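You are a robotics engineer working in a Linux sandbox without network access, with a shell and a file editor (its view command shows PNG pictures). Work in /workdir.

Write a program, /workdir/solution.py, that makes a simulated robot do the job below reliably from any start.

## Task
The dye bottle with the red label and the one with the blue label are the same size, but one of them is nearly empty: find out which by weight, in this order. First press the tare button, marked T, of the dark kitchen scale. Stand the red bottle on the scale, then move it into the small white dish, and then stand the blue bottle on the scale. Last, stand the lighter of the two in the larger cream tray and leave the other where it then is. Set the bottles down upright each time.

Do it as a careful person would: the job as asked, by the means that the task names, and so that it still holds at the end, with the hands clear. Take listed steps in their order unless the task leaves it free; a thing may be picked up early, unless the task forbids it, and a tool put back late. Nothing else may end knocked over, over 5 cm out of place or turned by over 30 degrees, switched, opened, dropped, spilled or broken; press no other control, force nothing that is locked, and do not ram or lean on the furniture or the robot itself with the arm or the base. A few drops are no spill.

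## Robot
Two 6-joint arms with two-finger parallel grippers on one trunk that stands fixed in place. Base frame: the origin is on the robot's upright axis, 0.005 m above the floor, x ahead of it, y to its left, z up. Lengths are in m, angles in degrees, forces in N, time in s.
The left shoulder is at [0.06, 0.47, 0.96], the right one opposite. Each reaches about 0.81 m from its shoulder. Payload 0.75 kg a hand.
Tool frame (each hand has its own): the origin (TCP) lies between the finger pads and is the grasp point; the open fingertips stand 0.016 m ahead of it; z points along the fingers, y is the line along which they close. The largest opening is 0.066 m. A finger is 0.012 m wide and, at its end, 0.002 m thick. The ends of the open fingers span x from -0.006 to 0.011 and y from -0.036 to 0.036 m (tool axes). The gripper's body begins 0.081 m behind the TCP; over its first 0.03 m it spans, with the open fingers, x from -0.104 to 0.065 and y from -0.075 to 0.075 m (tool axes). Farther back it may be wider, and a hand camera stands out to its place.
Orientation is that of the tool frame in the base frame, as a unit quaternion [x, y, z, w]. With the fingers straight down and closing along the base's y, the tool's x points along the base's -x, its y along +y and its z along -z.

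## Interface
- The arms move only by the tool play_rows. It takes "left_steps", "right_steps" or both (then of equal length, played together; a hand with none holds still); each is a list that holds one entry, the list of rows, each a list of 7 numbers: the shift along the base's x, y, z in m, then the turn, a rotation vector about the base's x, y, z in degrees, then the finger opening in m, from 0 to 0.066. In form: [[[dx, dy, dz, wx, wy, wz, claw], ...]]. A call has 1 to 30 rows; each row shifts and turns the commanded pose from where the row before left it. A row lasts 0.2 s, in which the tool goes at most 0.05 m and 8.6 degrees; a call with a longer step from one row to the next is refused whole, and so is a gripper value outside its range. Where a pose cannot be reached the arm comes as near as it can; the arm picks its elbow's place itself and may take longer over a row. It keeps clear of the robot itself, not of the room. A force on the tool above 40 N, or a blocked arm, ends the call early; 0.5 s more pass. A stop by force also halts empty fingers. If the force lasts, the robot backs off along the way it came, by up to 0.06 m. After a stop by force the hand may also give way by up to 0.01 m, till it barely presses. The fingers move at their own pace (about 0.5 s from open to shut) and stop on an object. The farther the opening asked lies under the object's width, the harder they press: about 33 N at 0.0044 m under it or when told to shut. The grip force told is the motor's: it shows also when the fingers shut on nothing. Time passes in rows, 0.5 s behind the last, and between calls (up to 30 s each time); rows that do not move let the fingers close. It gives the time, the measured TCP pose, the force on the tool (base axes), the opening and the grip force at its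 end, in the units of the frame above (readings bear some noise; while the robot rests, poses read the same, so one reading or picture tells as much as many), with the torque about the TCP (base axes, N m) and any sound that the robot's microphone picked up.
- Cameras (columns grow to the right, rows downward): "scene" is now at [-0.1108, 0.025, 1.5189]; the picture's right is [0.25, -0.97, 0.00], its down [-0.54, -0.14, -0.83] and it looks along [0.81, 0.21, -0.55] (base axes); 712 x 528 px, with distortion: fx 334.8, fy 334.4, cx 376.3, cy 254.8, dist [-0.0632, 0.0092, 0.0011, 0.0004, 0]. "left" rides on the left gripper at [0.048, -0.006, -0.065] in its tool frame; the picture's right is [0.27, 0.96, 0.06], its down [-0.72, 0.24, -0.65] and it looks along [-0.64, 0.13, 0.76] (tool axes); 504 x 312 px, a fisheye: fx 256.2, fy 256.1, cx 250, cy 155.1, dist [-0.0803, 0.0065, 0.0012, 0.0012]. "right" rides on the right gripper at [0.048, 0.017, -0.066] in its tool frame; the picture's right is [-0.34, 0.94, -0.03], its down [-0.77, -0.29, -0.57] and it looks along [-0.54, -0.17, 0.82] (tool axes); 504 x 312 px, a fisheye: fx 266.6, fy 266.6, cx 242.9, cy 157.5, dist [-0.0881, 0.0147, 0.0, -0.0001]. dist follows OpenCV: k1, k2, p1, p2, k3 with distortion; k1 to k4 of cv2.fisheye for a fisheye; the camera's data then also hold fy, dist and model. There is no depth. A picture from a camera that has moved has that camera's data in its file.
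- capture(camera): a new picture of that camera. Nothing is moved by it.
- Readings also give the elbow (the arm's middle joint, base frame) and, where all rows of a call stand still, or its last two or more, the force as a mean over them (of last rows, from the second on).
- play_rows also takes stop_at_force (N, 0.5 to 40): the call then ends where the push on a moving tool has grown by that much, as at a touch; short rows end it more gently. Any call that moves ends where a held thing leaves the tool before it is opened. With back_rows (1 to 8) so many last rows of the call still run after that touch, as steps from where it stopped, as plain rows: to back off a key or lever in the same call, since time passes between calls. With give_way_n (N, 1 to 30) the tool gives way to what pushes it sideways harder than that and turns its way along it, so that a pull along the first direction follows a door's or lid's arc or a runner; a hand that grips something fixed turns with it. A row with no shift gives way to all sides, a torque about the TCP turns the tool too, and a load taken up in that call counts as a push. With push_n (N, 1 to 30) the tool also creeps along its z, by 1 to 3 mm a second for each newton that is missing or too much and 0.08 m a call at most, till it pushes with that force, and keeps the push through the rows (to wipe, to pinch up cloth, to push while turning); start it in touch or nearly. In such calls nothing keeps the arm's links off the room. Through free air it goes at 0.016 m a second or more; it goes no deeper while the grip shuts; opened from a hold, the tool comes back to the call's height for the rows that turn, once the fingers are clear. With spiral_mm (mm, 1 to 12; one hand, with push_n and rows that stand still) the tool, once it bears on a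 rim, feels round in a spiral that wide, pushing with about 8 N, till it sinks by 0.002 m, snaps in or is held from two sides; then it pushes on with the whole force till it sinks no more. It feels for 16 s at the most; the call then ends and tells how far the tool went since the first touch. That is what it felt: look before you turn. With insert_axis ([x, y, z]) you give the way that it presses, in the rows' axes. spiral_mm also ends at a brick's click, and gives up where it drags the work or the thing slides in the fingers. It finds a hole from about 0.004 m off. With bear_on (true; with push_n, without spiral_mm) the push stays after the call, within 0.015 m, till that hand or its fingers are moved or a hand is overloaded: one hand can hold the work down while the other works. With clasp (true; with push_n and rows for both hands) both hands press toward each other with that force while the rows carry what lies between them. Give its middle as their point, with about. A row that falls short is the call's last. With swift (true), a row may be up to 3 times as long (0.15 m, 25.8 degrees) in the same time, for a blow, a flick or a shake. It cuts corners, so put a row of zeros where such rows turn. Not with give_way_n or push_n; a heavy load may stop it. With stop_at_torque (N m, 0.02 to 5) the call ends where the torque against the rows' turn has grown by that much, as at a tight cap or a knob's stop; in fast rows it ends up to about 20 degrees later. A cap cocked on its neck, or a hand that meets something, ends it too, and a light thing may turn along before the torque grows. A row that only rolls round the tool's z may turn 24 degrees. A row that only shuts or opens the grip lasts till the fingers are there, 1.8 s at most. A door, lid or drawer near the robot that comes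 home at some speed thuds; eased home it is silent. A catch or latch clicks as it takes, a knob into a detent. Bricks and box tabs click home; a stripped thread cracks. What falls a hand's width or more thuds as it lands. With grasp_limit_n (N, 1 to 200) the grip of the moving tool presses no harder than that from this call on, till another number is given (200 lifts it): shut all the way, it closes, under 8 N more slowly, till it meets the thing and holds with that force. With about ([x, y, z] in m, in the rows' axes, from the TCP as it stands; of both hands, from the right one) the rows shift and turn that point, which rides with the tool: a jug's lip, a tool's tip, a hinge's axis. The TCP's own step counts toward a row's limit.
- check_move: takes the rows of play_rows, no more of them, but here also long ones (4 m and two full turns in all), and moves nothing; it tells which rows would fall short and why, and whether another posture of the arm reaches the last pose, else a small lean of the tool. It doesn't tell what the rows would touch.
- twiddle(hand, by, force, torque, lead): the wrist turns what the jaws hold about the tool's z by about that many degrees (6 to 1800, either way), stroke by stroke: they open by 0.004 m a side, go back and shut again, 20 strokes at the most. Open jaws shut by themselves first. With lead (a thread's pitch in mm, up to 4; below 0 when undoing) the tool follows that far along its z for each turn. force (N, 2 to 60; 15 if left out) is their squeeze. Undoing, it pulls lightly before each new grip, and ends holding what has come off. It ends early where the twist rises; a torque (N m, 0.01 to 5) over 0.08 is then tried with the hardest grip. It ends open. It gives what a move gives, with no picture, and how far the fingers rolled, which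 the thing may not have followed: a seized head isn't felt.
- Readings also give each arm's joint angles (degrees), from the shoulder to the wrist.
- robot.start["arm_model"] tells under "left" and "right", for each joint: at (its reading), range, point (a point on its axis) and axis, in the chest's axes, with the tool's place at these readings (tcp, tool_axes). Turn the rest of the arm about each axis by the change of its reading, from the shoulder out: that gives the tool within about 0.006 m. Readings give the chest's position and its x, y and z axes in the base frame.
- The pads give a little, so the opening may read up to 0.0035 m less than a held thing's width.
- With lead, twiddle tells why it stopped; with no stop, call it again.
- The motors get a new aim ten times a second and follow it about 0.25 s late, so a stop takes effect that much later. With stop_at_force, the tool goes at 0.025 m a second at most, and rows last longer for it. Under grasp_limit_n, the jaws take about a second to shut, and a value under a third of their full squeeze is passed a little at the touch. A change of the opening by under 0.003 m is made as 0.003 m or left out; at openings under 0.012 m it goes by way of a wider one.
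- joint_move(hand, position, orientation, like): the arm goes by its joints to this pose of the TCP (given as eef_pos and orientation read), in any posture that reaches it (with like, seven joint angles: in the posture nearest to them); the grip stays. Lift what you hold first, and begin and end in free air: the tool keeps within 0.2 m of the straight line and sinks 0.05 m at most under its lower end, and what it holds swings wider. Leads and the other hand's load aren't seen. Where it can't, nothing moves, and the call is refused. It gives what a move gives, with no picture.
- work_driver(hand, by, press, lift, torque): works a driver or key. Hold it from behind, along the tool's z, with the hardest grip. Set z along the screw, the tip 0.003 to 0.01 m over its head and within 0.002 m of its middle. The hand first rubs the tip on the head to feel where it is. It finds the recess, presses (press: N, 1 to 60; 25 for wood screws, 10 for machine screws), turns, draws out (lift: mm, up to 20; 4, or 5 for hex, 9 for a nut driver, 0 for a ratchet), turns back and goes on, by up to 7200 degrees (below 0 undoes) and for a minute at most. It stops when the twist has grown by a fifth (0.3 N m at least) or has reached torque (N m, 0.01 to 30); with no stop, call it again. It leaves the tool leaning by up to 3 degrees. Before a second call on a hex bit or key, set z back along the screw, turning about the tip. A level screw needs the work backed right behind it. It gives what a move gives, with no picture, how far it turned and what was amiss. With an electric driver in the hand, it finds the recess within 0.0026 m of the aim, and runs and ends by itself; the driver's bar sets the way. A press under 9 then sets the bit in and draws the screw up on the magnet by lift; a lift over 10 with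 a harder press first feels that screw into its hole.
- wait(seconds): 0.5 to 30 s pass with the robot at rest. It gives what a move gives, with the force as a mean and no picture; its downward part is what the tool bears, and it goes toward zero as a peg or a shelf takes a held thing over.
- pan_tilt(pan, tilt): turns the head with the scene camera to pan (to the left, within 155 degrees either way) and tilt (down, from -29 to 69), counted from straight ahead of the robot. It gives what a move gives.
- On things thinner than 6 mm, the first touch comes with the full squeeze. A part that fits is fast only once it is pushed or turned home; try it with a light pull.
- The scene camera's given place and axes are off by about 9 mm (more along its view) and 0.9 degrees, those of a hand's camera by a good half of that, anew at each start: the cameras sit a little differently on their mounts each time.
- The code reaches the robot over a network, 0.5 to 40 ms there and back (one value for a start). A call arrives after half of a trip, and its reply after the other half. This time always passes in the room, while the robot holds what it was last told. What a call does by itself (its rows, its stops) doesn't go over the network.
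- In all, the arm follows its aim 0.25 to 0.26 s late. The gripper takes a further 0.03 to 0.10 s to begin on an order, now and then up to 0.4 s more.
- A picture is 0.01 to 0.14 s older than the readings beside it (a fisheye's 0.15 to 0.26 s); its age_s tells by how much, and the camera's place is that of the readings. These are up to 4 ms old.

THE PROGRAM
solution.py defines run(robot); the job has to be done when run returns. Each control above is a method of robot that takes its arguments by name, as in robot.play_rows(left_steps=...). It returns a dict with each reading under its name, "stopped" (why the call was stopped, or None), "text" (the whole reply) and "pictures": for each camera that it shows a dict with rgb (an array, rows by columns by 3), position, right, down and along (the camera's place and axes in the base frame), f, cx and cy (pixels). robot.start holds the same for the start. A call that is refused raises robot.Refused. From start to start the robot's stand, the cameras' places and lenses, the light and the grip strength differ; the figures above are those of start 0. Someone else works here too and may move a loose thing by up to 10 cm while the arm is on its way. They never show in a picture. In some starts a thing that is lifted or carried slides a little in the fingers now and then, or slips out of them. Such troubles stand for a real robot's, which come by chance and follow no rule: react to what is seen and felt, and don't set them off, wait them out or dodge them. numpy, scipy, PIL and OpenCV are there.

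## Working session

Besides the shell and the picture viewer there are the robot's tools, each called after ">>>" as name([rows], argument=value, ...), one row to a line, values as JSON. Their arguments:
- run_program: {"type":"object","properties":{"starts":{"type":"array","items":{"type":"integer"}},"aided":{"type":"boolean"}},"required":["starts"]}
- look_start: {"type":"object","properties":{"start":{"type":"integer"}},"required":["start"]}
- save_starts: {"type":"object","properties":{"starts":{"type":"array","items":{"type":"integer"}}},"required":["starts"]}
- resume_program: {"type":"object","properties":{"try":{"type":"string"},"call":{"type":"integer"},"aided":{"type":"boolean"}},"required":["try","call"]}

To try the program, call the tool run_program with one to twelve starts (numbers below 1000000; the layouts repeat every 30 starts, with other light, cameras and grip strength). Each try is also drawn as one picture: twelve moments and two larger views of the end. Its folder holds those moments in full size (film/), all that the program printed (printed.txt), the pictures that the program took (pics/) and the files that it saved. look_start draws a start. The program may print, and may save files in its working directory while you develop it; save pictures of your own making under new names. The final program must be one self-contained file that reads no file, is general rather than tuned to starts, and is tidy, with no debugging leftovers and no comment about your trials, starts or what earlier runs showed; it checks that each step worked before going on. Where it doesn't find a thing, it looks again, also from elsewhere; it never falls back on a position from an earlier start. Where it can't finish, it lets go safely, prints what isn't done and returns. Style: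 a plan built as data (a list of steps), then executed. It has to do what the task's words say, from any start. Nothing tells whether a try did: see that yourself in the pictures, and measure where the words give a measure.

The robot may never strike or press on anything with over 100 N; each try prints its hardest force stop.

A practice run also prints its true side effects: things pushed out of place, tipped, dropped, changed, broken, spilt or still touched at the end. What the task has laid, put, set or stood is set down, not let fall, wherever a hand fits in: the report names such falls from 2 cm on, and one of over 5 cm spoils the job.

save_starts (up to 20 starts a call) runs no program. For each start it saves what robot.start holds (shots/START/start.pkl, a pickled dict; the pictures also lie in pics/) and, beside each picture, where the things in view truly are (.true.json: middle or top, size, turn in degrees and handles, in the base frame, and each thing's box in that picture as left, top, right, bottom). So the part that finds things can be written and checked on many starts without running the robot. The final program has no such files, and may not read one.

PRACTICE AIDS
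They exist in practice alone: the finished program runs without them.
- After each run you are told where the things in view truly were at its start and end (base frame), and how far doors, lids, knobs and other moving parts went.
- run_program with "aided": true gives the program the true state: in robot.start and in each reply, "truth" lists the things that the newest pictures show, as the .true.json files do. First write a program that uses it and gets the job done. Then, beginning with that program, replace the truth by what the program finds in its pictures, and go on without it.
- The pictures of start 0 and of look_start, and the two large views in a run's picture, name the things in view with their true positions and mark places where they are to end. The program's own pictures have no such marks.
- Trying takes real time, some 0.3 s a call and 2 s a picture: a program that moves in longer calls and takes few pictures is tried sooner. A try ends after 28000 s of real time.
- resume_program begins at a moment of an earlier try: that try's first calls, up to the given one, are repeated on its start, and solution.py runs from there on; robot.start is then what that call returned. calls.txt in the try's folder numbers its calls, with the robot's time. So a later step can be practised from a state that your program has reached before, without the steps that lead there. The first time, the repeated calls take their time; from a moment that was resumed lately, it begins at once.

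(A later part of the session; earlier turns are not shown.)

View /workdir/dev/m0.png

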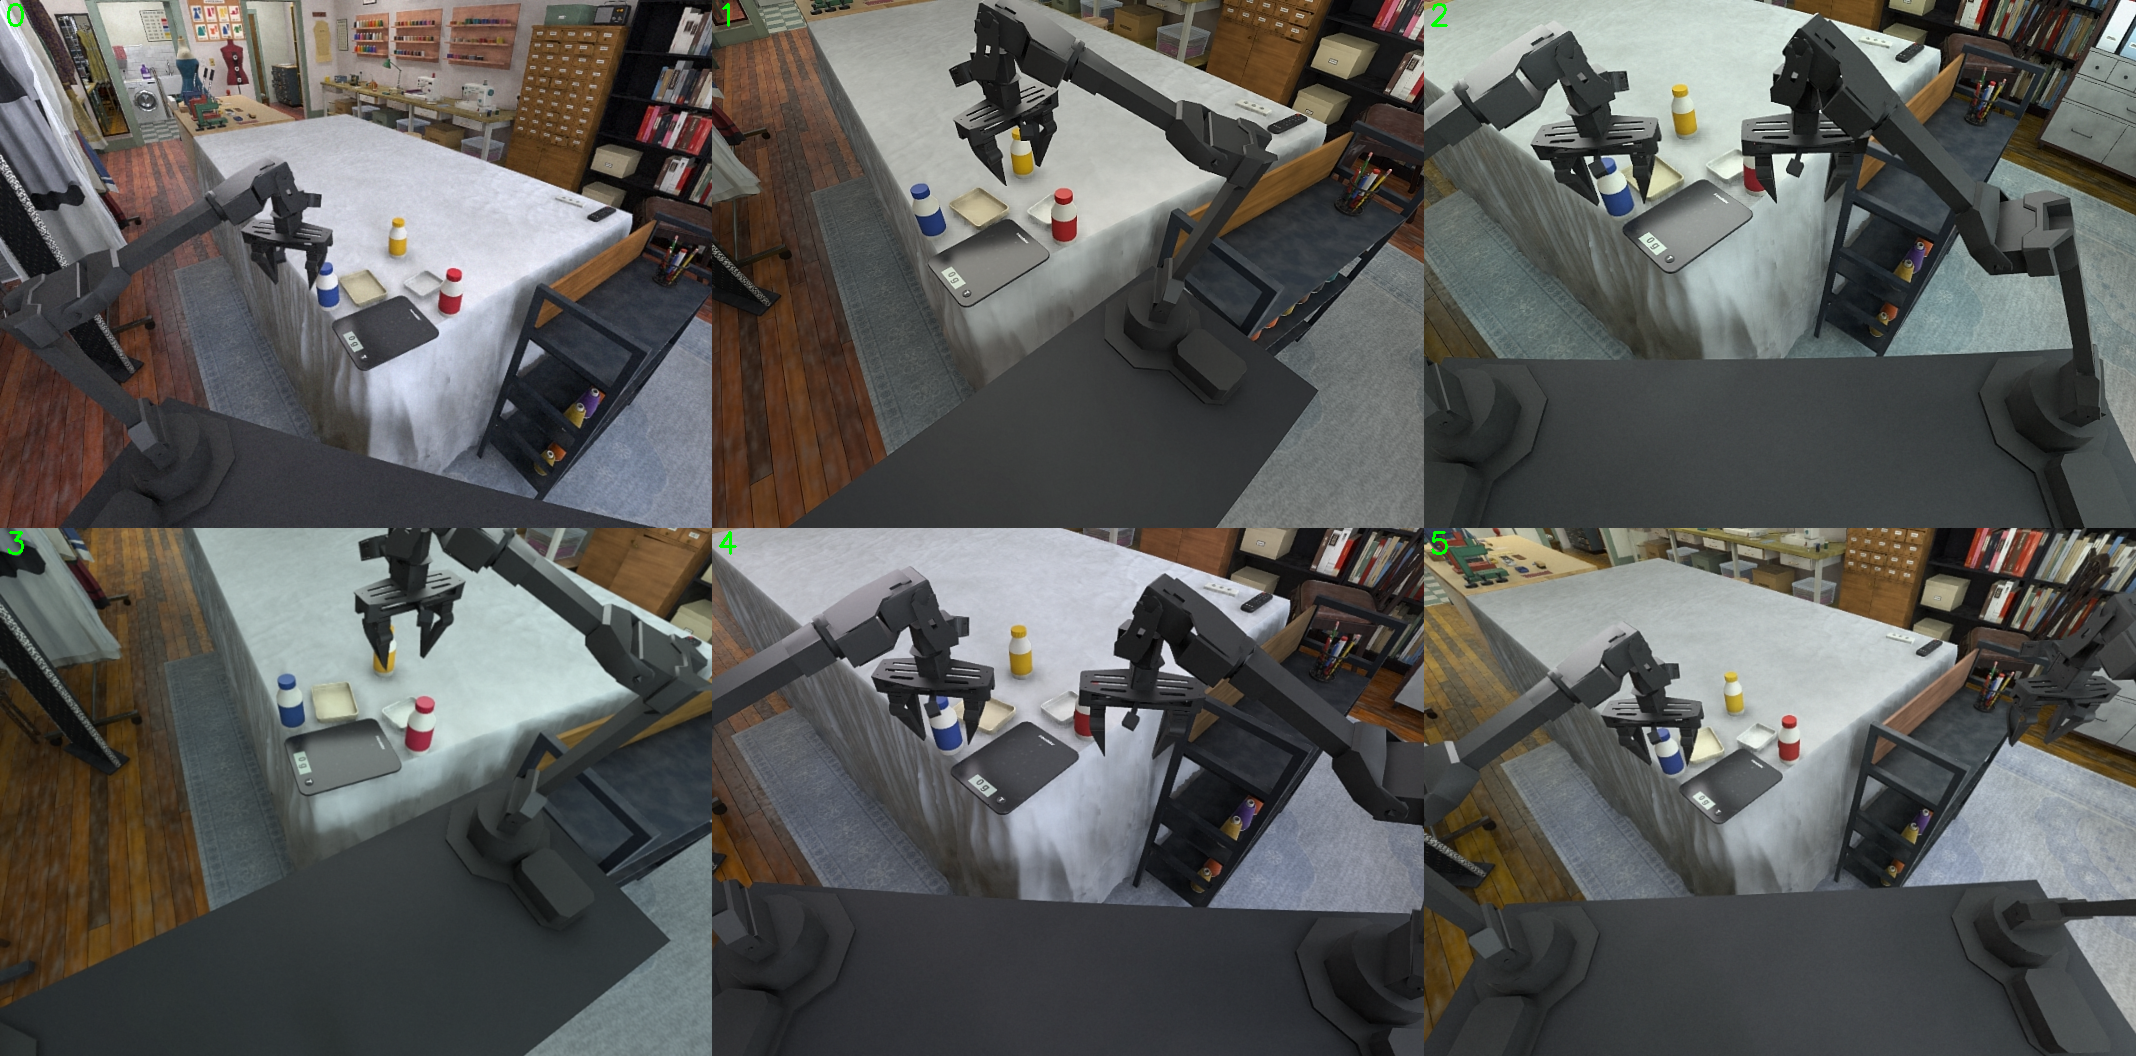

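>>> look_start(start=18)

```text
time_s: 0.0
left_eef_pos: [0.3001, 0.4695, 1.1575]
left_orientation: [-0.001, 1.0, 0.001, -0.004]
left_wrist_force: [0.2, -0.1, -0.2]
left_torque: [-0.02, 0.03, -0.01]
left_width: 0.0661
left_grip_force: 0.0
left_joint angles: [0.1, -19.3, 0.0, 90.9, -0.1, 108.9, 0.2]
left_elbow: [0.0169, 0.4698, 1.2629]
right_eef_pos: [0.2531, -0.3338, 1.2073]
right_orientation: [0.0, 1.0, -0.003, -0.004]
right_wrist_force: [-1.0, -0.2, 0.2]
right_torque: [0.05, -0.02, 0.01]
right_width: 0.0661
right_grip_force: 0.0
right_joint angles: [35.2, -16.0, 0.0, 77.7, 0.0, 118.9, 35.2]
right_elbow: [0.0392, -0.485, 1.2651]
chest position: [0.0001, -0.0, 0.9601]
chest axes: [[1.0, -0.0002, 0.0], [0.0002, 1.0, 0.0], [0.0, 0.0, 1.0]]
head pan, tilt: [-22.5, 39.4]
pictures: runs/002_start18/pics/000_scene.png, runs/002_start18/pics/000_right.png, runs/002_start18/pics/000_left.png
```

View /workdir/dev/m18.png

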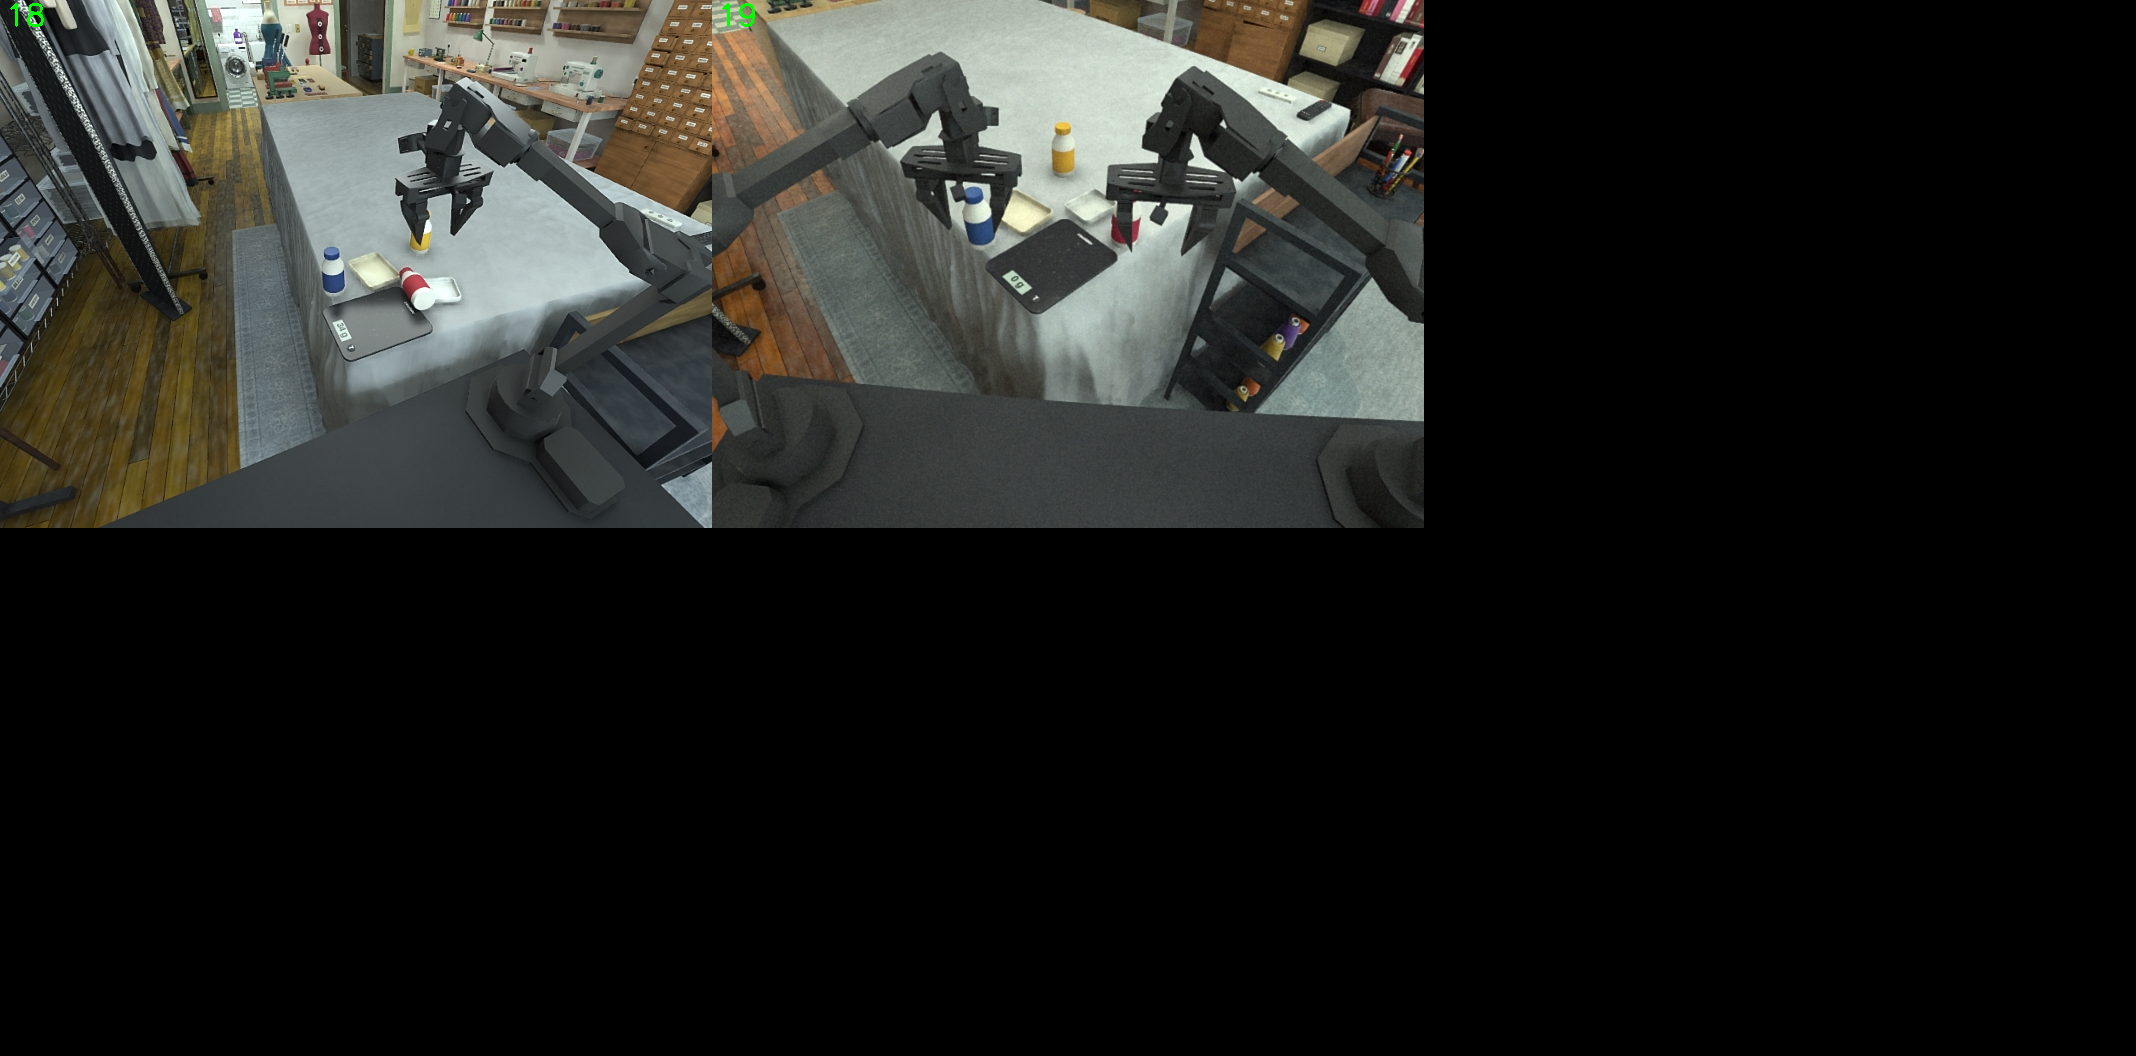

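```bash
cd /workdir; cat shots/18/pics/000_scene.true.json
```

```text
{"time_s": 0.0, "things": [{"name": "kitchen scale tare button", "centre": [0.286, -0.186, 0.929], "handles": [[0.286, -0.186, 0.931]], "moves": "slides", "axis": [0.0, 0.0, -1.0], "now": -0.0, "shut_open": [0.0, 0.002], "box": [346, 344, 355, 352]}, {"name": "dye bottle", "centre": [0.383, -0.4, 0.949], "size": [0.056, 0.056, 0.125], "yaw": 96.0, "tilt": 98, "foot_top_z": [0.904, 0.995], "box": [402, 271, 436, 310]}, {"name": "kitchen scale pan", "top": [0.34, -0.29, 0.928], "size": [0.146, 0.14], "yaw": 180.0}, {"name": "gem dish", "top": [0.372, -0.467, 0.913], "size": [0.088, 0.068], "yaw": 70.0}, {"name": "dye bottle", "centre": [0.493, -0.223, 0.973], "size": [0.056, 0.056, 0.125], "yaw": 66.0, "tilt": 0, "foot_top_z": [0.91, 1.035], "box": [322, 258, 345, 297]}, {"name": "finished work tray", "top": [0.514, -0.349, 0.913], "size": [0.088, 0.118], "yaw": 96.0}, {"name": "kitchen scale", "centre": [0.34, -0.272, 0.919], "size": [0.17, 0.22, 0.018], "yaw": 180.0, "tilt": 0, "foot_top_z": [0.91, 0.928], "box": [322, 286, 433, 361]}, {"name": "dye bottle cap", "centre": [0.493, -0.223, 1.031], "size": [0.037, 0.037, 0.016], "yaw": 66.0, "tilt": 0, "foot_top_z": [1.023, 1.039], "box": [324, 247, 340, 260]}, {"name": "dye bottle cap", "centre": [0.439, -0.41, 0.941], "size": [0.037, 0.037, 0.016], "yaw": 96.0, "tilt": 98, "foot_top_z": [0.916, 0.967], "box": [399, 267, 414, 279]}, {"name": "gem dish", "centre": [0.372, -0.467, 0.919], "size": [0.1, 0.08, 0.018], "yaw": 70.0, "tilt": 0, "foot_top_z": [0.91, 0.928], "box": [423, 277, 462, 303]}, {"name": "finished work tray", "centre": [0.514, -0.349, 0.919], "size": [0.1, 0.13, 0.018], "yaw": 96.0, "tilt": 0, "foot_top_z": [0.91, 0.928], "box": [348,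 252, 400, 290]}, {"name": "dye bottle cap", "centre": [0.562, -0.526, 1.031], "size": [0.037, 0.037, 0.016], "yaw": 84.0, "tilt": 0, "foot_top_z": [1.023, 1.039]}, {"name": "dye bottle", "centre": [0.562, -0.526, 0.973], "size": [0.056, 0.056, 0.125], "yaw": 84.0, "tilt": 0, "foot_top_z": [0.91, 1.035], "box": [410, 219, 432, 254]}]}
```

>>> save_starts(starts=[20,21,22,23,24,25,26,27,28,29,48,78,108,33,63,31,42,43,44,39])

```text
shots/20: start.pkl, pics/000_scene.true.json, pics/000_right.true.json, pics/000_left.true.json
shots/21: start.pkl, pics/000_scene.true.json, pics/000_right.true.json, pics/000_left.true.json
shots/22: start.pkl, pics/000_scene.true.json, pics/000_right.true.json, pics/000_left.true.json
shots/23: start.pkl, pics/000_scene.true.json, pics/000_right.true.json, pics/000_left.true.json
shots/24: start.pkl, pics/000_scene.true.json, pics/000_right.true.json, pics/000_left.true.json
shots/25: start.pkl, pics/000_scene.true.json, pics/000_right.true.json, pics/000_left.true.json
shots/26: start.pkl, pics/000_scene.true.json, pics/000_right.true.json, pics/000_left.true.json
shots/27: start.pkl, pics/000_scene.true.json, pics/000_right.true.json, pics/000_left.true.json
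shots/28: start.pkl, pics/000_scene.true.json, pics/000_right.true.json, pics/000_left.true.json
shots/29: start.pkl, pics/000_scene.true.json, pics/000_right.true.json, pics/000_left.true.json
shots/48: start.pkl, pics/000_scene.true.json, pics/000_right.true.json, pics/000_left.true.json
shots/78: start.pkl, pics/000_scene.true.json, pics/000_right.true.json, pics/000_left.true.json
shots/108: start.pkl, pics/000_scene.true.json, pics/000_right.true.json, pics/000_left.true.json
shots/33: start.pkl, pics/000_scene.true.json, pics/000_right.true.json, pics/000_left.true.json
shots/63: start.pkl, pics/000_scene.true.json, pics/000_right.true.json, pics/000_left.true.json
shots/31: start.pkl, pics/000_scene.true.json, pics/000_right.true.json, pics/000_left.true.json
shots/42: start.pkl, pics/000_scene.true.json, pics/000_right.true.json, pics/000_left.true.json
shots/43: start.pkl, pics/000_scene.true.json, pics/000_right.true.json, pics/000_left.true.json
shots/44: start.pkl, pics/000_scene.true.json, pics/000_right.true.json, pics/000_left.true.json
shots/39: start.pkl, pics/000_scene.true.json, pics/000_right.true.json, pics/000_left.true.json
```

```bash
cd /workdir; cat > dev/summ.py <<'E'
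import pickle, json, sys, numpy as np, cv2, os
for s in sorted(int(x) for x in os.listdir('shots')):
    if s<18: continue
    st=pickle.load(open(f'shots/{s}/start.pkl','rb'))
    t=json.load(open(f'shots/{s}/pics/000_scene.true.json'))['things']
    g=lambda n:[(x.get('top') or x.get('centre'))+[x.get('yaw'),x.get('tilt')] for x in t if x['name']==n]
    print(s,'B',[b[:2]+b[4:] for b in g('dye bottle')],'pan',g('kitchen scale pan')[0][:4],'dish',[d[:2] for d in g('gem dish')[:1]],'tray',[d[:2] for d in g('finished work tray')[:1]])
E
python3 dev/summ.py; python3 -c "
import pickle,numpy as np,cv2
L=[20,21,22,23,24,25,26,27,28,29,48,78]
ims=[]
for s in L:
    im=pickle.load(open(f'shots/{s}/start.pkl','rb'))['pictures']['scene']['rgb'][60:420,130:600,::-1].copy()
    cv2.putText(im,str(s),(5,25),0,1,(0,255,0),2)
    ims.append(im)
cv2.imwrite(f'dev/m.png',np.vstack([np.hstack(ims[i:i+4]) for i in (0,4,8)]))
"
```

```text
18 B [[0.383, -0.4, 98], [0.493, -0.223, 0], [0.562, -0.526, 0]] pan [0.34, -0.29, 0.928, 180.0] dish [[0.372, -0.467]] tray [[0.514, -0.349]]
19 B [[0.516, -0.058, 0], [0.487, 0.241, 0]] pan [0.439, 0.073, 0.924, -133.0] dish [[0.612, 0.017]] tray [[0.58, 0.178]]
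20 B [[0.349, -0.388, 0], [0.535, -0.15, 0], [0.635, -0.442, 0]] pan [0.376, -0.233, 0.918, 179.0] dish [[0.458, -0.413]] tray [[0.557, -0.262]]
21 B [[0.643, -0.175, 0], [0.601, 0.125, 0]] pan [0.547, -0.054, 0.938, -139.0] dish [[0.722, -0.12]] tray [[0.688, 0.069]]
22 B [[0.534, -0.028, 0], [0.494, 0.275, 0]] pan [0.438, 0.115, 0.93, -138.0] dish [[0.612, 0.037]] tray [[0.586, 0.22]]
23 B [[0.549, -0.078, 0], [0.54, 0.234, 0]] pan [0.474, 0.065, 0.921, -137.0] dish [[0.641, -0.01]] tray [[0.631, 0.153]]
24 B [[0.517, -0.022, 0], [0.487, 0.28, 0]] pan [0.432, 0.108, 0.937, -139.0] dish [[0.613, 0.056]] tray [[0.568, 0.205]]
25 B [[0.549, -0.039, 0], [0.512, 0.265, 0]] pan [0.453, 0.102, 0.929, -138.0] dish [[0.634, 0.015]] tray [[0.592, 0.198]]
26 B [[0.52, -0.07, 0], [0.521, 0.222, 0]] pan [0.458, 0.069, 0.928, -143.0] dish [[0.6, -0.033]] tray [[0.617, 0.153]]
27 B [[0.522, -0.027, 0], [0.477, 0.267, 0]] pan [0.429, 0.103, 0.937, -131.0] dish [[0.598, 0.034]] tray [[0.569, 0.216]]
28 B [[0.524, -0.041, 0], [0.461, 0.247, 0]] pan [0.423, 0.095, 0.933, -138.0] dish [[0.606, 0.026]] tray [[0.565, 0.2]]
29 B [[0.521, -0.019, 0], [0.491, 0.281, 0]] pan [0.437, 0.112, 0.931, -135.0] dish [[0.605, 0.031]] tray [[0.593, 0.212]]
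31 B [[0.328, -0.448, 0], [0.54, -0.226, 0], [0.604, -0.527, 0]] pan [0.371, -0.291, 0.932, -179.0] dish [[0.417, -0.479]] tray [[0.542, -0.348]]
33 B [[0.3, -0.417, 0], [0.494, -0.2, 0], [0.579, -0.494, 0]] pan [0.342, -0.271, 0.919, 172.0] dish [[0.395, -0.451]] tray [[0.513, -0.315]]
39 B [[0.367, -0.423, 0], [0.563, -0.201, 0], [0.653, -0.497, 0]] pan [0.405, -0.273, 0.921, -179.0] dish [[0.476, -0.45]] tray [[0.576, -0.301]]
42 B [[0.349, -0.574, 0], [0.527, -0.346, 0]] pan [0.384, -0.423, 0.931, 175.0] dish [[0.431, -0.603]] tray [[0.563, -0.457]]
43 B [[0.566, -0.196, 0], [0.574, 0.097, 0]] pan [0.497, -0.061, 0.935, -141.0] dish [[0.644, -0.151]] tray [[0.65, 0.024]]
44 B [[0.337, -0.454, 0], [0.556, -0.237, 0], [0.618, -0.538, 0]] pan [0.373, -0.302, 0.92, 161.0] dish [[0.444, -0.488]] tray [[0.56, -0.363]]
48 B [[0.385, -0.4, 98], [0.493, -0.223, 0], [0.562, -0.526, 0]] pan [0.34, -0.29, 0.928, 180.0] dish [[0.372, -0.467]] tray [[0.511, -0.35]]
63 B [[0.3, -0.417, 0], [0.494, -0.2, 0], [0.579, -0.494, 0]] pan [0.342, -0.271, 0.919, 172.0] dish [[0.395, -0.451]] tray [[0.513, -0.315]]
78 B [[0.383, -0.4, 98], [0.493, -0.223, 0], [0.562, -0.526, 0]] pan [0.34, -0.29, 0.928, 180.0] dish [[0.372, -0.467]] tray [[0.514, -0.349]]
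108 B [[0.383, -0.4, 98], [0.493, -0.223, 0], [0.562, -0.526, 0]] pan [0.34, -0.29, 0.928, 180.0] dish [[0.372, -0.467]] tray [[0.514, -0.349]]
```

View /workdir/dev/m.png

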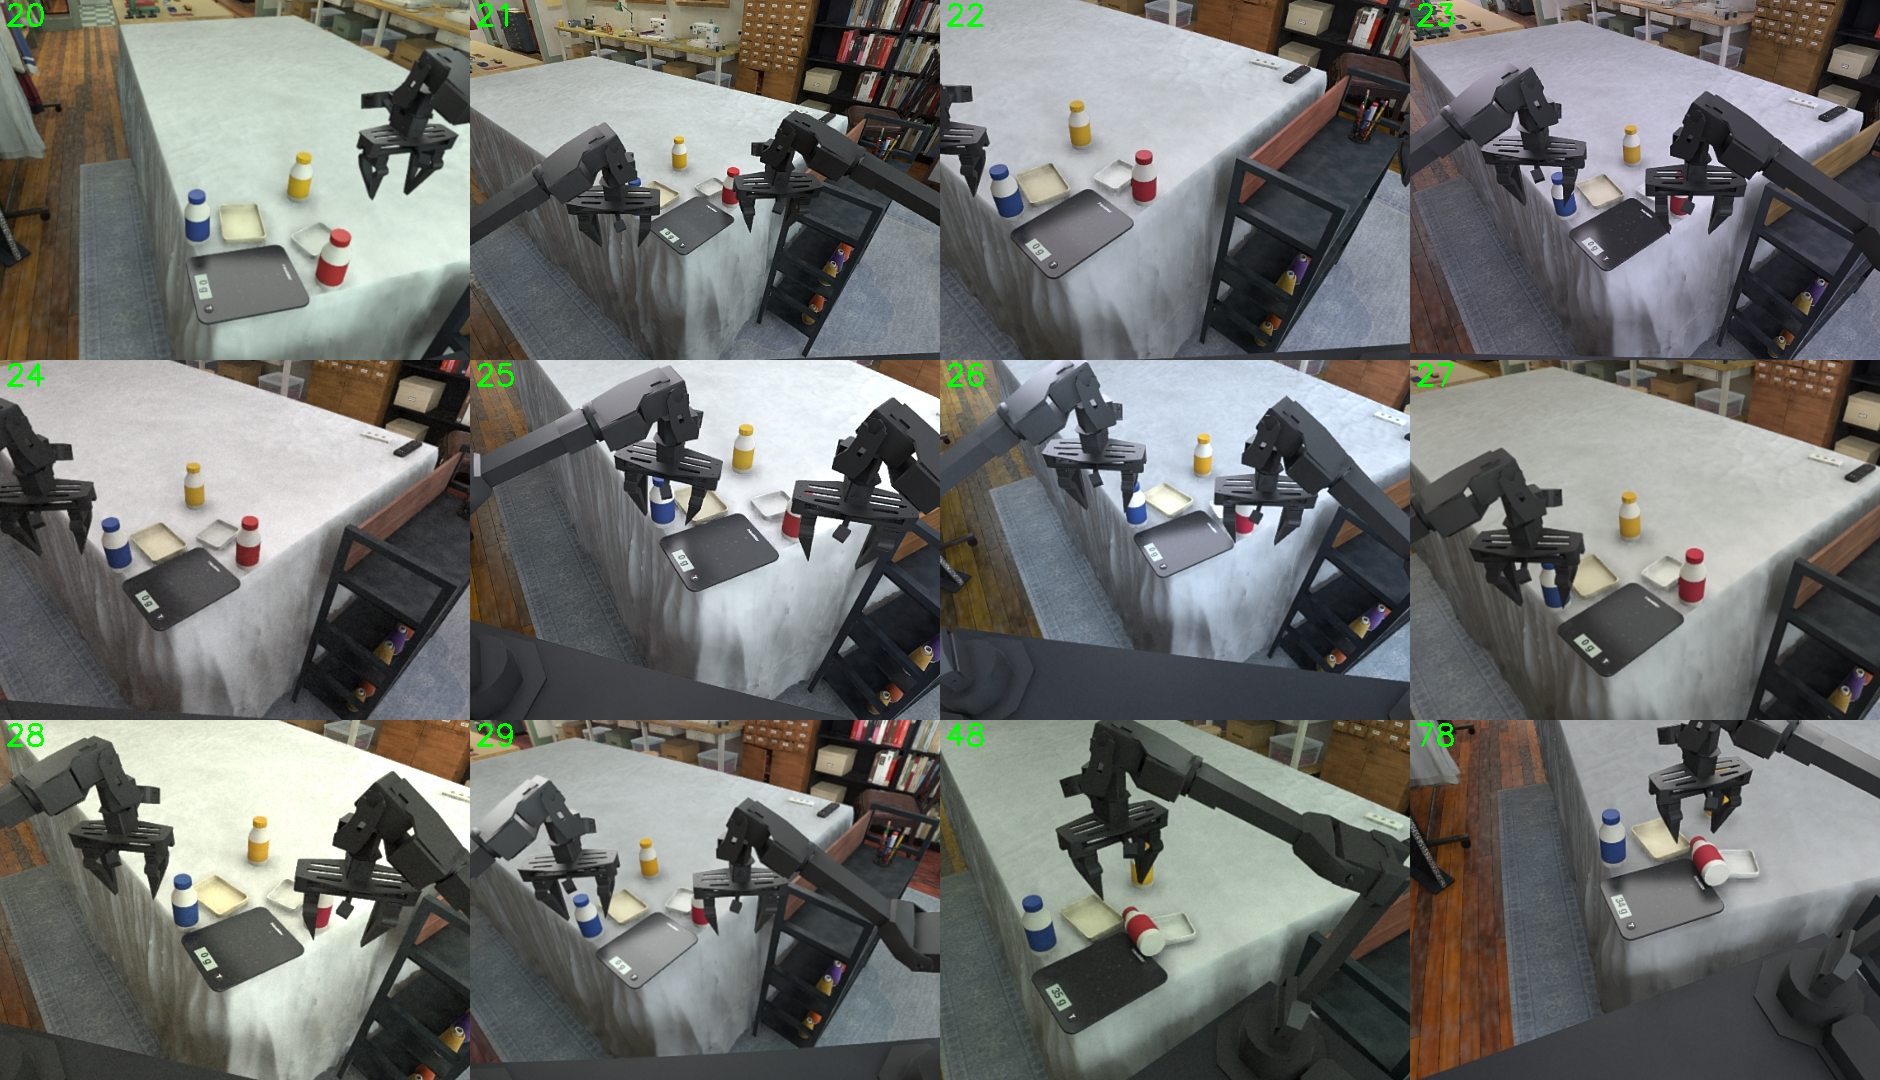

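```bash
cd /workdir; python3 -c "
import pickle,numpy as np,cv2
L=[(0,'left'),(2,'left'),(2,'right'),(7,'right'),(8,'left'),(13,'right'),(21,'left'),(28,'left'),(28,'right')]
ims=[]
for s,c in L:
    im=pickle.load(open(f'shots/{s}/start.pkl','rb'))['pictures'][c]['rgb'][:,:,::-1].copy()
    cv2.putText(im,str(s)+c,(5,25),0,.7,(0,255,0),2)
    ims.append(im)
cv2.imwrite(f'dev/m.png',np.vstack([np.hstack(ims[i:i+3]) for i in (0,3,6)]))
from scipy.spatial.transform import Rotation as R
np.set_printoptions(precision=3,suppress=True)
for s in range(12):
    st=pickle.load(open(f'shots/{s}/start.pkl','rb'))
    for c in ('left','right'):
        p=st['pictures'][c]; Q=R.from_quat(st[c+'_orientation']).as_matrix()
        print(s,c[0],Q.T@(p['position']-st[c+'_eef_pos']),Q.T@p['along'],Q.T@p['right'],p['f'],p['rgb'].shape[:2],p['model'], st['pictures']['scene']['f'])
"
```

```text
0 l [ 0.049 -0.006 -0.065] [-0.637  0.132  0.759] [0.265 0.963 0.055] 256.2 (312, 504) fisheye 334.8
0 r [ 0.048  0.018 -0.066] [-0.543 -0.169  0.822] [-0.337  0.941 -0.029] 266.6 (312, 504) fisheye 334.8
1 l [ 0.049 -0.011 -0.066] [-0.521  0.197  0.83 ] [ 0.204  0.974 -0.103] 275.6 (312, 504) fisheye 363.7
1 r [ 0.046  0.006 -0.064] [-0.584 -0.138  0.8  ] [-0.296  0.954 -0.051] 264.6 (312, 504) fisheye 363.7
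2 l [ 0.056 -0.014 -0.069] [-0.557  0.154  0.816] [ 0.186  0.981 -0.059] 250.7 (312, 504) fisheye 383.9
2 r [ 0.049  0.017 -0.068] [-0.612 -0.122  0.781] [-0.263  0.963 -0.056] 276.0 (312, 504) fisheye 383.9
3 l [ 0.051 -0.01  -0.067] [-0.583  0.083  0.808] [0.295 0.949 0.115] 257.8 (312, 504) fisheye 363.7
3 r [ 0.044  0.019 -0.064] [-0.542 -0.084  0.836] [-0.174  0.985 -0.014] 258.8 (312, 504) fisheye 363.7
4 l [ 0.047 -0.012 -0.064] [-0.544  0.128  0.829] [0.237 0.972 0.006] 238.8 (312, 504) fisheye 394.6
4 r [ 0.051  0.008 -0.067] [-0.526 -0.157  0.836] [-0.263  0.965  0.016] 251.3 (312, 504) fisheye 394.6
5 l [ 0.047 -0.015 -0.063] [-0.629  0.115  0.769] [0.295 0.95  0.099] 255.8 (312, 504) fisheye 318.7
5 r [ 0.053  0.01  -0.066] [-0.492 -0.182  0.851] [-0.319  0.947  0.018] 236.2 (312, 504) fisheye 318.7
6 l [ 0.05  -0.014 -0.067] [-0.61   0.188  0.769] [ 0.235  0.971 -0.05 ] 256.1 (312, 504) fisheye 368.9
6 r [ 0.047  0.019 -0.068] [-0.57  -0.154  0.807] [-0.287  0.958 -0.02 ] 252.1 (312, 504) fisheye 368.9
7 l [ 0.05  -0.01  -0.068] [-0.563  0.169  0.809] [ 0.226  0.973 -0.047] 274.2 (312, 504) fisheye 312.7
7 r [ 0.047  0.019 -0.065] [-0.618 -0.117  0.777] [-0.16   0.987  0.022] 238.5 (312, 504) fisheye 312.7
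8 l [ 0.052 -0.014 -0.065] [-0.546  0.08   0.834] [0.16  0.987 0.01 ] 254.7 (312, 504) fisheye 320.8
8 r [ 0.052  0.009 -0.066] [-0.617 -0.225  0.754] [-0.285  0.957  0.053] 265.6 (312, 504) fisheye 320.8
9 l [ 0.052 -0.014 -0.068] [-0.568  0.204  0.797] [ 0.326  0.945 -0.009] 244.7 (312, 504) fisheye 388.0
9 r [ 0.045  0.017 -0.063] [-0.611 -0.16   0.775] [-0.311  0.949 -0.049] 249.5 (312, 504) fisheye 388.0
10 l [ 0.051 -0.01  -0.063] [-0.507  0.151  0.848] [0.296 0.955 0.007] 257.8 (312, 504) fisheye 349.4
10 r [ 0.044  0.011 -0.063] [-0.579 -0.099  0.81 ] [-0.245  0.968 -0.056] 252.8 (312, 504) fisheye 349.4
11 l [ 0.05  -0.014 -0.068] [-0.611  0.206  0.765] [0.34  0.94  0.018] 248.0 (312, 504) fisheye 352.7
11 r [ 0.053  0.009 -0.065] [-0.545 -0.193  0.816] [-0.248  0.967  0.063] 263.4 (312, 504) fisheye 352.7
```

View /workdir/dev/m.png

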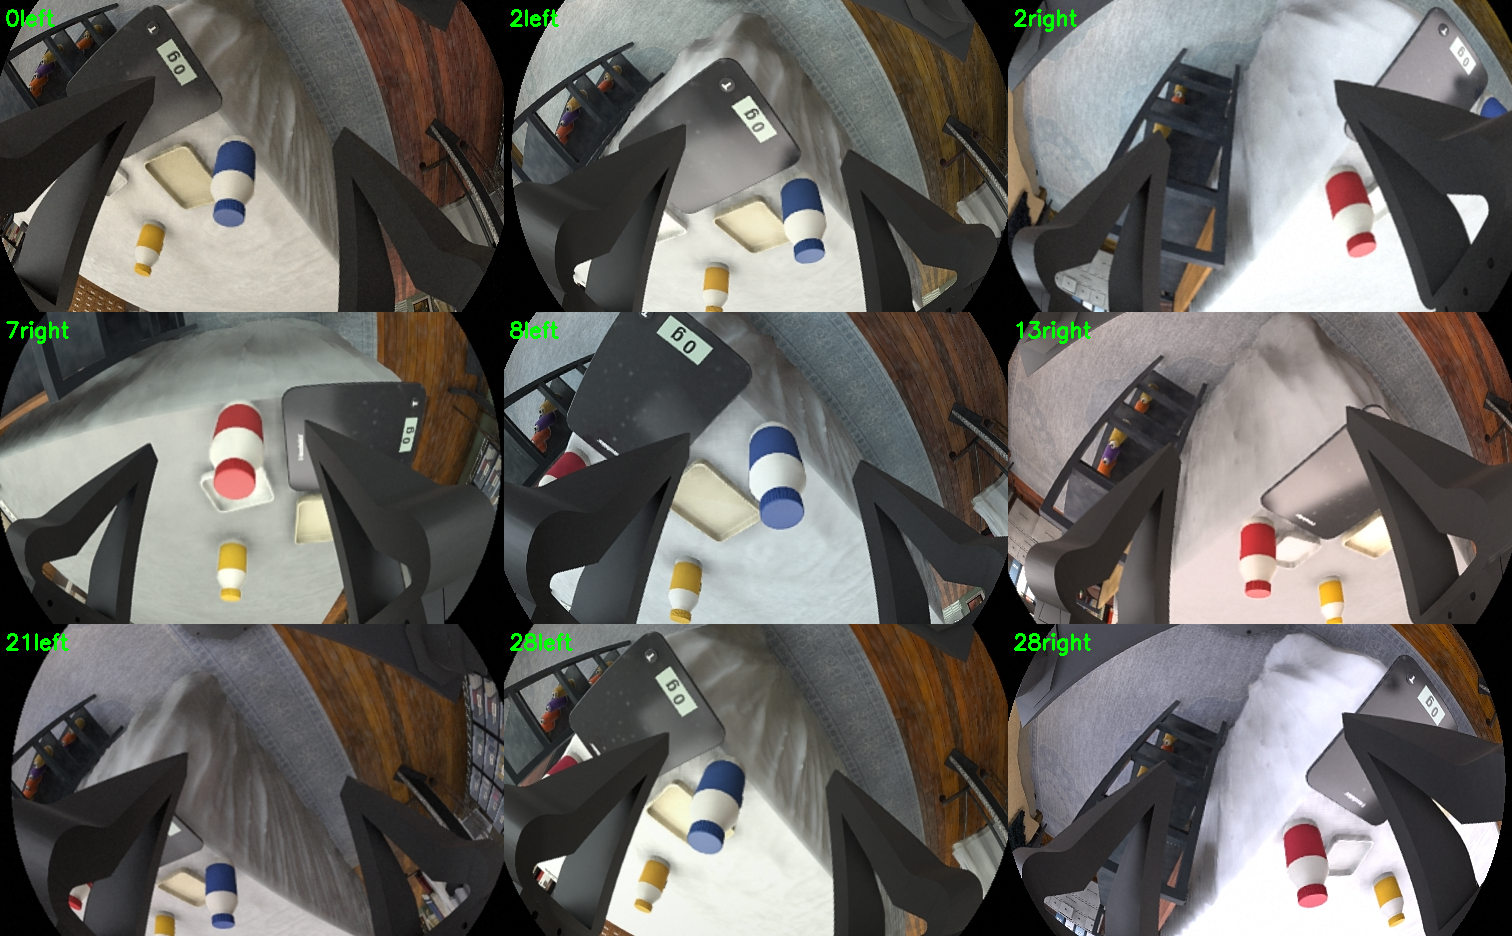

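```bash
cd /workdir; cat > dev/lib.py <<'E'
import numpy as np, cv2, pickle
from scipy.spatial.transform import Rotation as Rot
np.set_printoptions(precision=4,suppress=True,linewidth=160)
def tool_R(az,pitch,over=False):
    a,p=np.radians([az,pitch])
    z=np.array([np.cos(a)*np.cos(p),np.sin(a)*np.cos(p),-np.sin(p)])
    y=np.array([-np.sin(a),np.cos(a),0.])*(-1 if over else 1)
    return np.column_stack([np.cross(y,z),y,z])
class Cam:
    def __init__(s,p):
        s.p=np.array(p['position'],float); M=np.column_stack([p['right'],p['down'],p['along']])
        s.R=Rot.from_matrix(M).as_matrix(); s.f=np.array([p['f'],p.get('fy',p['f'])]); s.c=np.array([p['cx'],p['cy']])
        s.d=np.array(p.get('dist',np.zeros(5)),float); s.fish=p.get('model')=='fisheye'; s.rgb=p['rgb']
    def proj(s,P):
        return s.projc((np.asarray(P,float)-s.p)@s.R)
    def projc(s,Q):
        x,y,z=Q[...,0],Q[...,1],Q[...,2]; d=s.d
        if s.fish:
            r=np.hypot(x,y)+1e-12; t=np.arctan2(r,z); t2=t*t
            k=t*(1+t2*(d[0]+t2*(d[1]+t2*(d[2]+t2*d[3]))))/r
            u,v=x*k,y*k
        else:
            x=x/z;y=y/z;r2=x*x+y*y;k=1+r2*(d[0]+r2*(d[1]+r2*d[4]))
            u=x*k+2*d[2]*x*y+d[3]*(r2+2*x*x); v=y*k+d[2]*(r2+2*y*y)+2*d[3]*x*y
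        return np.stack([u,v],-1)*s.f+s.c
    def ray(s,px):
        px=np.asarray(px,float).reshape(-1,1,2); K=np.array([[s.f[0],0,s.c[0]],[0,s.f[1],s.c[1]],[0,0,1]])
        n=(cv2.fisheye.undistortPoints(px,K,s.d[:4]) if s.fish else cv2.undistortPoints(px,K,s.d)).reshape(-1,2)
        v=np.c_[n,np.ones(len(n))]; v/=np.linalg.norm(v,axis=1)[:,None]
        return v@s.R.T
class Dev:
    def __init__(s,robot):
        s.r=robot; s.last=robot.start; s.log=[('start',{},robot.start)]
        s.cmd={h:(np.array(s.last[h+'_eef_pos']),Rot.from_quat(s.last[h+'_orientation']).as_matrix()) for h in('left','right')}
        s.claw={'left':.066,'right':.066}
    def call(s,name,tag='',**k):
        o=getattr(s.r,name)(**k); s.log.append((name+':'+tag,k,o))
        if 'left_eef_pos' in o: s.last=o
        return o
    def pose(s,h): return np.array(s.last[h+'_eef_pos']),Rot.from_quat(s.last[h+'_orientation']).as_matrix()
    def go(s,h,p=None,R=None,claw=None,step=.03,turn=7,rest=0,tag='',**k):
        p0,R0=s.cmd[h]; p=p0 if p is None else np.array(p,float); R=R0 if R is None else R
        if claw is not None: s.claw[h]=claw
        w=Rot.from_matrix(R@R0.T).as_rotvec(degrees=True)
        n=int(max(1,np.ceil(np.linalg.norm(p-p0)/step),np.ceil(np.linalg.norm(w)/turn)))
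        rows=[[*((p-p0)/n),*(w/n),s.claw[h]]]*n+[[0]*6+[s.claw[h]]]*rest
        rows=[[float(x) for x in r] for r in rows]
        for i in range(0,len(rows),30):
            o=s.call('play_rows',tag,**{h+'_steps':[rows[i:i+30]]},**k)
        s.cmd[h]=(p,R); q,Q=s.pose(h)
        print(tag,h,'cmd',p,'err',(q-p)*1000,'rot',Rot.from_matrix(Q@R.T).as_rotvec(degrees=True).round(1),'F',o[h+'_wrist_force'],'w',o[h+'_width'],o[h+'_grip_force'],'j',o[h+'_joint angles'],o['stopped'])
        return o
    def save(s): pickle.dump(s.log,open('log.pkl','wb'))
E
cat > dev/e1.py <<'E'
def run(robot):
    d=Dev(robot)
    try:
        T=robot.start['truth']; print(type(T), T if not isinstance(T,list) else T[:2])
        b=np.array([0.338,0.173,0.926]); h='left'
        az=np.degrees(np.arctan2(b[1]-.47,b[0]-.06))
        o=d.go(h,b+[0,0,.16],tool_R(az,90),claw=0,rest=2,tag='above'); print(o['text']); print(list(o.keys()),list(o['pictures']))
        o=d.call('capture',camera='left'); print(o['text'],list(o.keys()))
        d.go(h,rest=2,tag='zero')
        d.go(h,b+[0,0,.09],rest=2,tag='a2'); d.call('capture',camera='left')
        d.go(h,b+[0,0,.05],rest=2,tag='a3'); d.call('capture',camera='left');d.call('capture',camera='scene')
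        for i in range(14):
            o=d.go(h,b+[0,0,.036-.003*i],rest=2,tag='dn')
            if i in (6,9,13):
                o=d.call('capture',camera='left'); print([t for t in o['truth'] if 'button' in t['name']])
            if 'sound' in o['text'] or 'click' in o['text']: print(o['text'])
        d.call('capture',camera='scene')
        d.go(h,b+[0,0,.09],rest=2,tag='a2'); d.call('capture',camera='left')
        o=d.call('check_move',left_steps=[[[.3,-.2,.1,0,0,0,.06]]]); print(o)
    finally: d.save()
E
cat dev/lib.py dev/e1.py > solution.py
```

```text
(no output)
```

>>> run_program(starts=[0], aided=true)

```text
start 0: the program ran to its end; ended at 24 s after 29 calls; force stops 0; side effects: none; picture: runs/004_start0/film.png
truly, at the start (base frame, m): kitchen scale tare button middle [0.338, 0.173, 0.924], slid to -0.0 (shut 0.0, open 0.002); dye bottle middle [0.555, 0.006, 0.968], turned 119.0 degrees; kitchen scale pan top [0.45, 0.137, 0.923], turned -136.0 degrees; gem dish top [0.639, 0.083, 0.908], turned 144.0 degrees; dye bottle middle [0.5, 0.32, 0.968], turned 151.0 degrees; finished work tray top [0.582, 0.251, 0.908], turned 133.0 degrees; dye bottle cap middle [0.5, 0.32, 1.026], turned 151.0 degrees; kitchen scale middle [0.437, 0.15, 0.914], turned -136.0 degrees; finished work tray middle [0.582, 0.251, 0.914], turned 133.0 degrees; dye bottle cap middle [0.555, 0.006, 1.026], turned 119.0 degrees
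truly, at the end (base frame, m): kitchen scale tare button middle [0.338, 0.173, 0.924], slid to -0.0 (shut 0.0, open 0.002); dye bottle middle [0.555, 0.006, 0.968], turned 119.0 degrees; kitchen scale pan top [0.45, 0.137, 0.923], turned -136.0 degrees; gem dish top [0.639, 0.083, 0.908], turned 144.0 degrees; dye bottle middle [0.5, 0.32, 0.968], turned 151.0 degrees; finished work tray top [0.582, 0.251, 0.908], turned 133.0 degrees; kitchen scale middle [0.437, 0.15, 0.914], turned -136.0 degrees; dye bottle cap middle [0.5, 0.32, 1.026], turned 151.0 degrees; finished work tray middle [0.582, 0.251, 0.914], turned 133.0 degrees; dye bottle cap middle [0.555, 0.006, 1.026], turned 119.0 degrees; gem dish middle [0.639, 0.083, 0.914], turned 144.0 degrees; dye bottle cap middle [0.783, 0.192, 1.026], turned 139.0 degrees; dye bottle middle [0.783, 0.192, 0.968], turned 139.0 degrees
truly, parts that move: kitchen scale tare button slides from 0 (shut) to 2 (open) mm: -0 at the start, -0 to 2 on the way, -0 at the end
2, 69.0, -0.3] None
[{'name': 'kitchen scale tare button', 'centre': [0.338, 0.173, 0.922], 'handles': [[0.338, 0.173, 0.924]], 'moves': 'slides', 'axis': [0.0, 0.0, -1.0], 'now': 0.002, 'shut_open': [0.0, 0.002]}]
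a2 left cmd [0.338 0.173 1.016] err [  0.3   1.1 -12.3] rot [ 1.2  1.6 -0. ] F [-2.0, 1.0, -9.2] w 0.0 25.5 j [46.6, 11.0, 0.0, 86.6, 0.3, 84.4, -0.3] None
{'stopped': None, 'text': 'left hand would fall short: row 1 (row 1: the arm is stretched; short by 0.241 m and 0.0 degrees; no clear posture reaches the last pose from here)', 'left hand would fall short': 'row 1 (row 1: the arm is stretched; short by 0.241 m and 0.0 degrees; no clear posture reaches the last pose from here)', 'truth': [{'name': 'kitchen scale tare button', 'centre': [0.338, 0.173, 0.924], 'handles': [[0.338, 0.173, 0.926]], 'moves': 'slides', 'axis': [0.0, 0.0, -1.0], 'now': -0.0, 'shut_open': [0.0, 0.002]}, {'name': 'dye bottle', 'centre': [0.555, 0.006, 0.968], 'size': [0.056, 0.056, 0.125], 'yaw': 119.0, 'tilt': 0, 'foot_top_z': [0.905, 1.03]}, {'name': 'kitchen scale pan', 'top': [0.45, 0.137, 0.923], 'size': [0.146, 0.14], 'yaw': -136.0}, {'name': 'gem dish', 'top': [0.639, 0.083, 0.908], 'size': [0.088, 0.068], 'yaw': 144.0}, {'name': 'dye bottle', 'centre': [0.5, 0.32, 0.968], 'size': [0.056, 0.056, 0.125], 'yaw': 151.0, 'tilt': 0, 'foot_top_z': [0.905, 1.03]}, {'name': 'finished work tray', 'top': [0.582, 0.251, 0.908], 'size': [0.088, 0.118], 'yaw': 133.0}, {'name': 'kitchen scale', 'centre': [0.437, 0.15, 0.914], 'size': [0.17, 0.22, 0.018], 'yaw': -136.0, 'tilt': 0, 'foot_top_z': [0.905, 0.923]}, {'name': 'dye bottle cap', 'centre': [0.5, 0.32, 1.026], 'size': [0.037, 0.037, 0.016], 'yaw': 151.0, 'tilt': 0, 'foot_top_z': [1.018, 1.034]}, {'name': 'finished work tray', 'centre': [0.582, 0.251, 0.914], 'size': [0.1, 0.13, 0.018], 'yaw': 133.0, 'tilt': 0, 'foot_top_z': [0.905, 0.923]}, {'name': 'dye bottle cap', 'centre': [0.555, 0.006, 1.026], 'size': [0.037, 0.037, 0.016], 'yaw': 119.0, 'tilt':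 0, 'foot_top_z': [1.018, 1.034]}, {'name': 'gem dish', 'centre': [0.639, 0.083, 0.914], 'size': [0.1, 0.08, 0.018], 'yaw': 144.0, 'tilt': 0, 'foot_top_z': [0.905, 0.923]}, {'name': 'dye bottle cap', 'centre': [0.783, 0.192, 1.026], 'size': [0.037, 0.037, 0.016], 'yaw': 139.0, 'tilt': 0, 'foot_top_z': [1.018, 1.034]}, {'name': 'dye bottle', 'centre': [0.783, 0.192, 0.968], 'size': [0.056, 0.056, 0.125], 'yaw': 139.0, 'tilt': 0, 'foot_top_z': [0.905, 1.03]}], 'pictures': {}}
```

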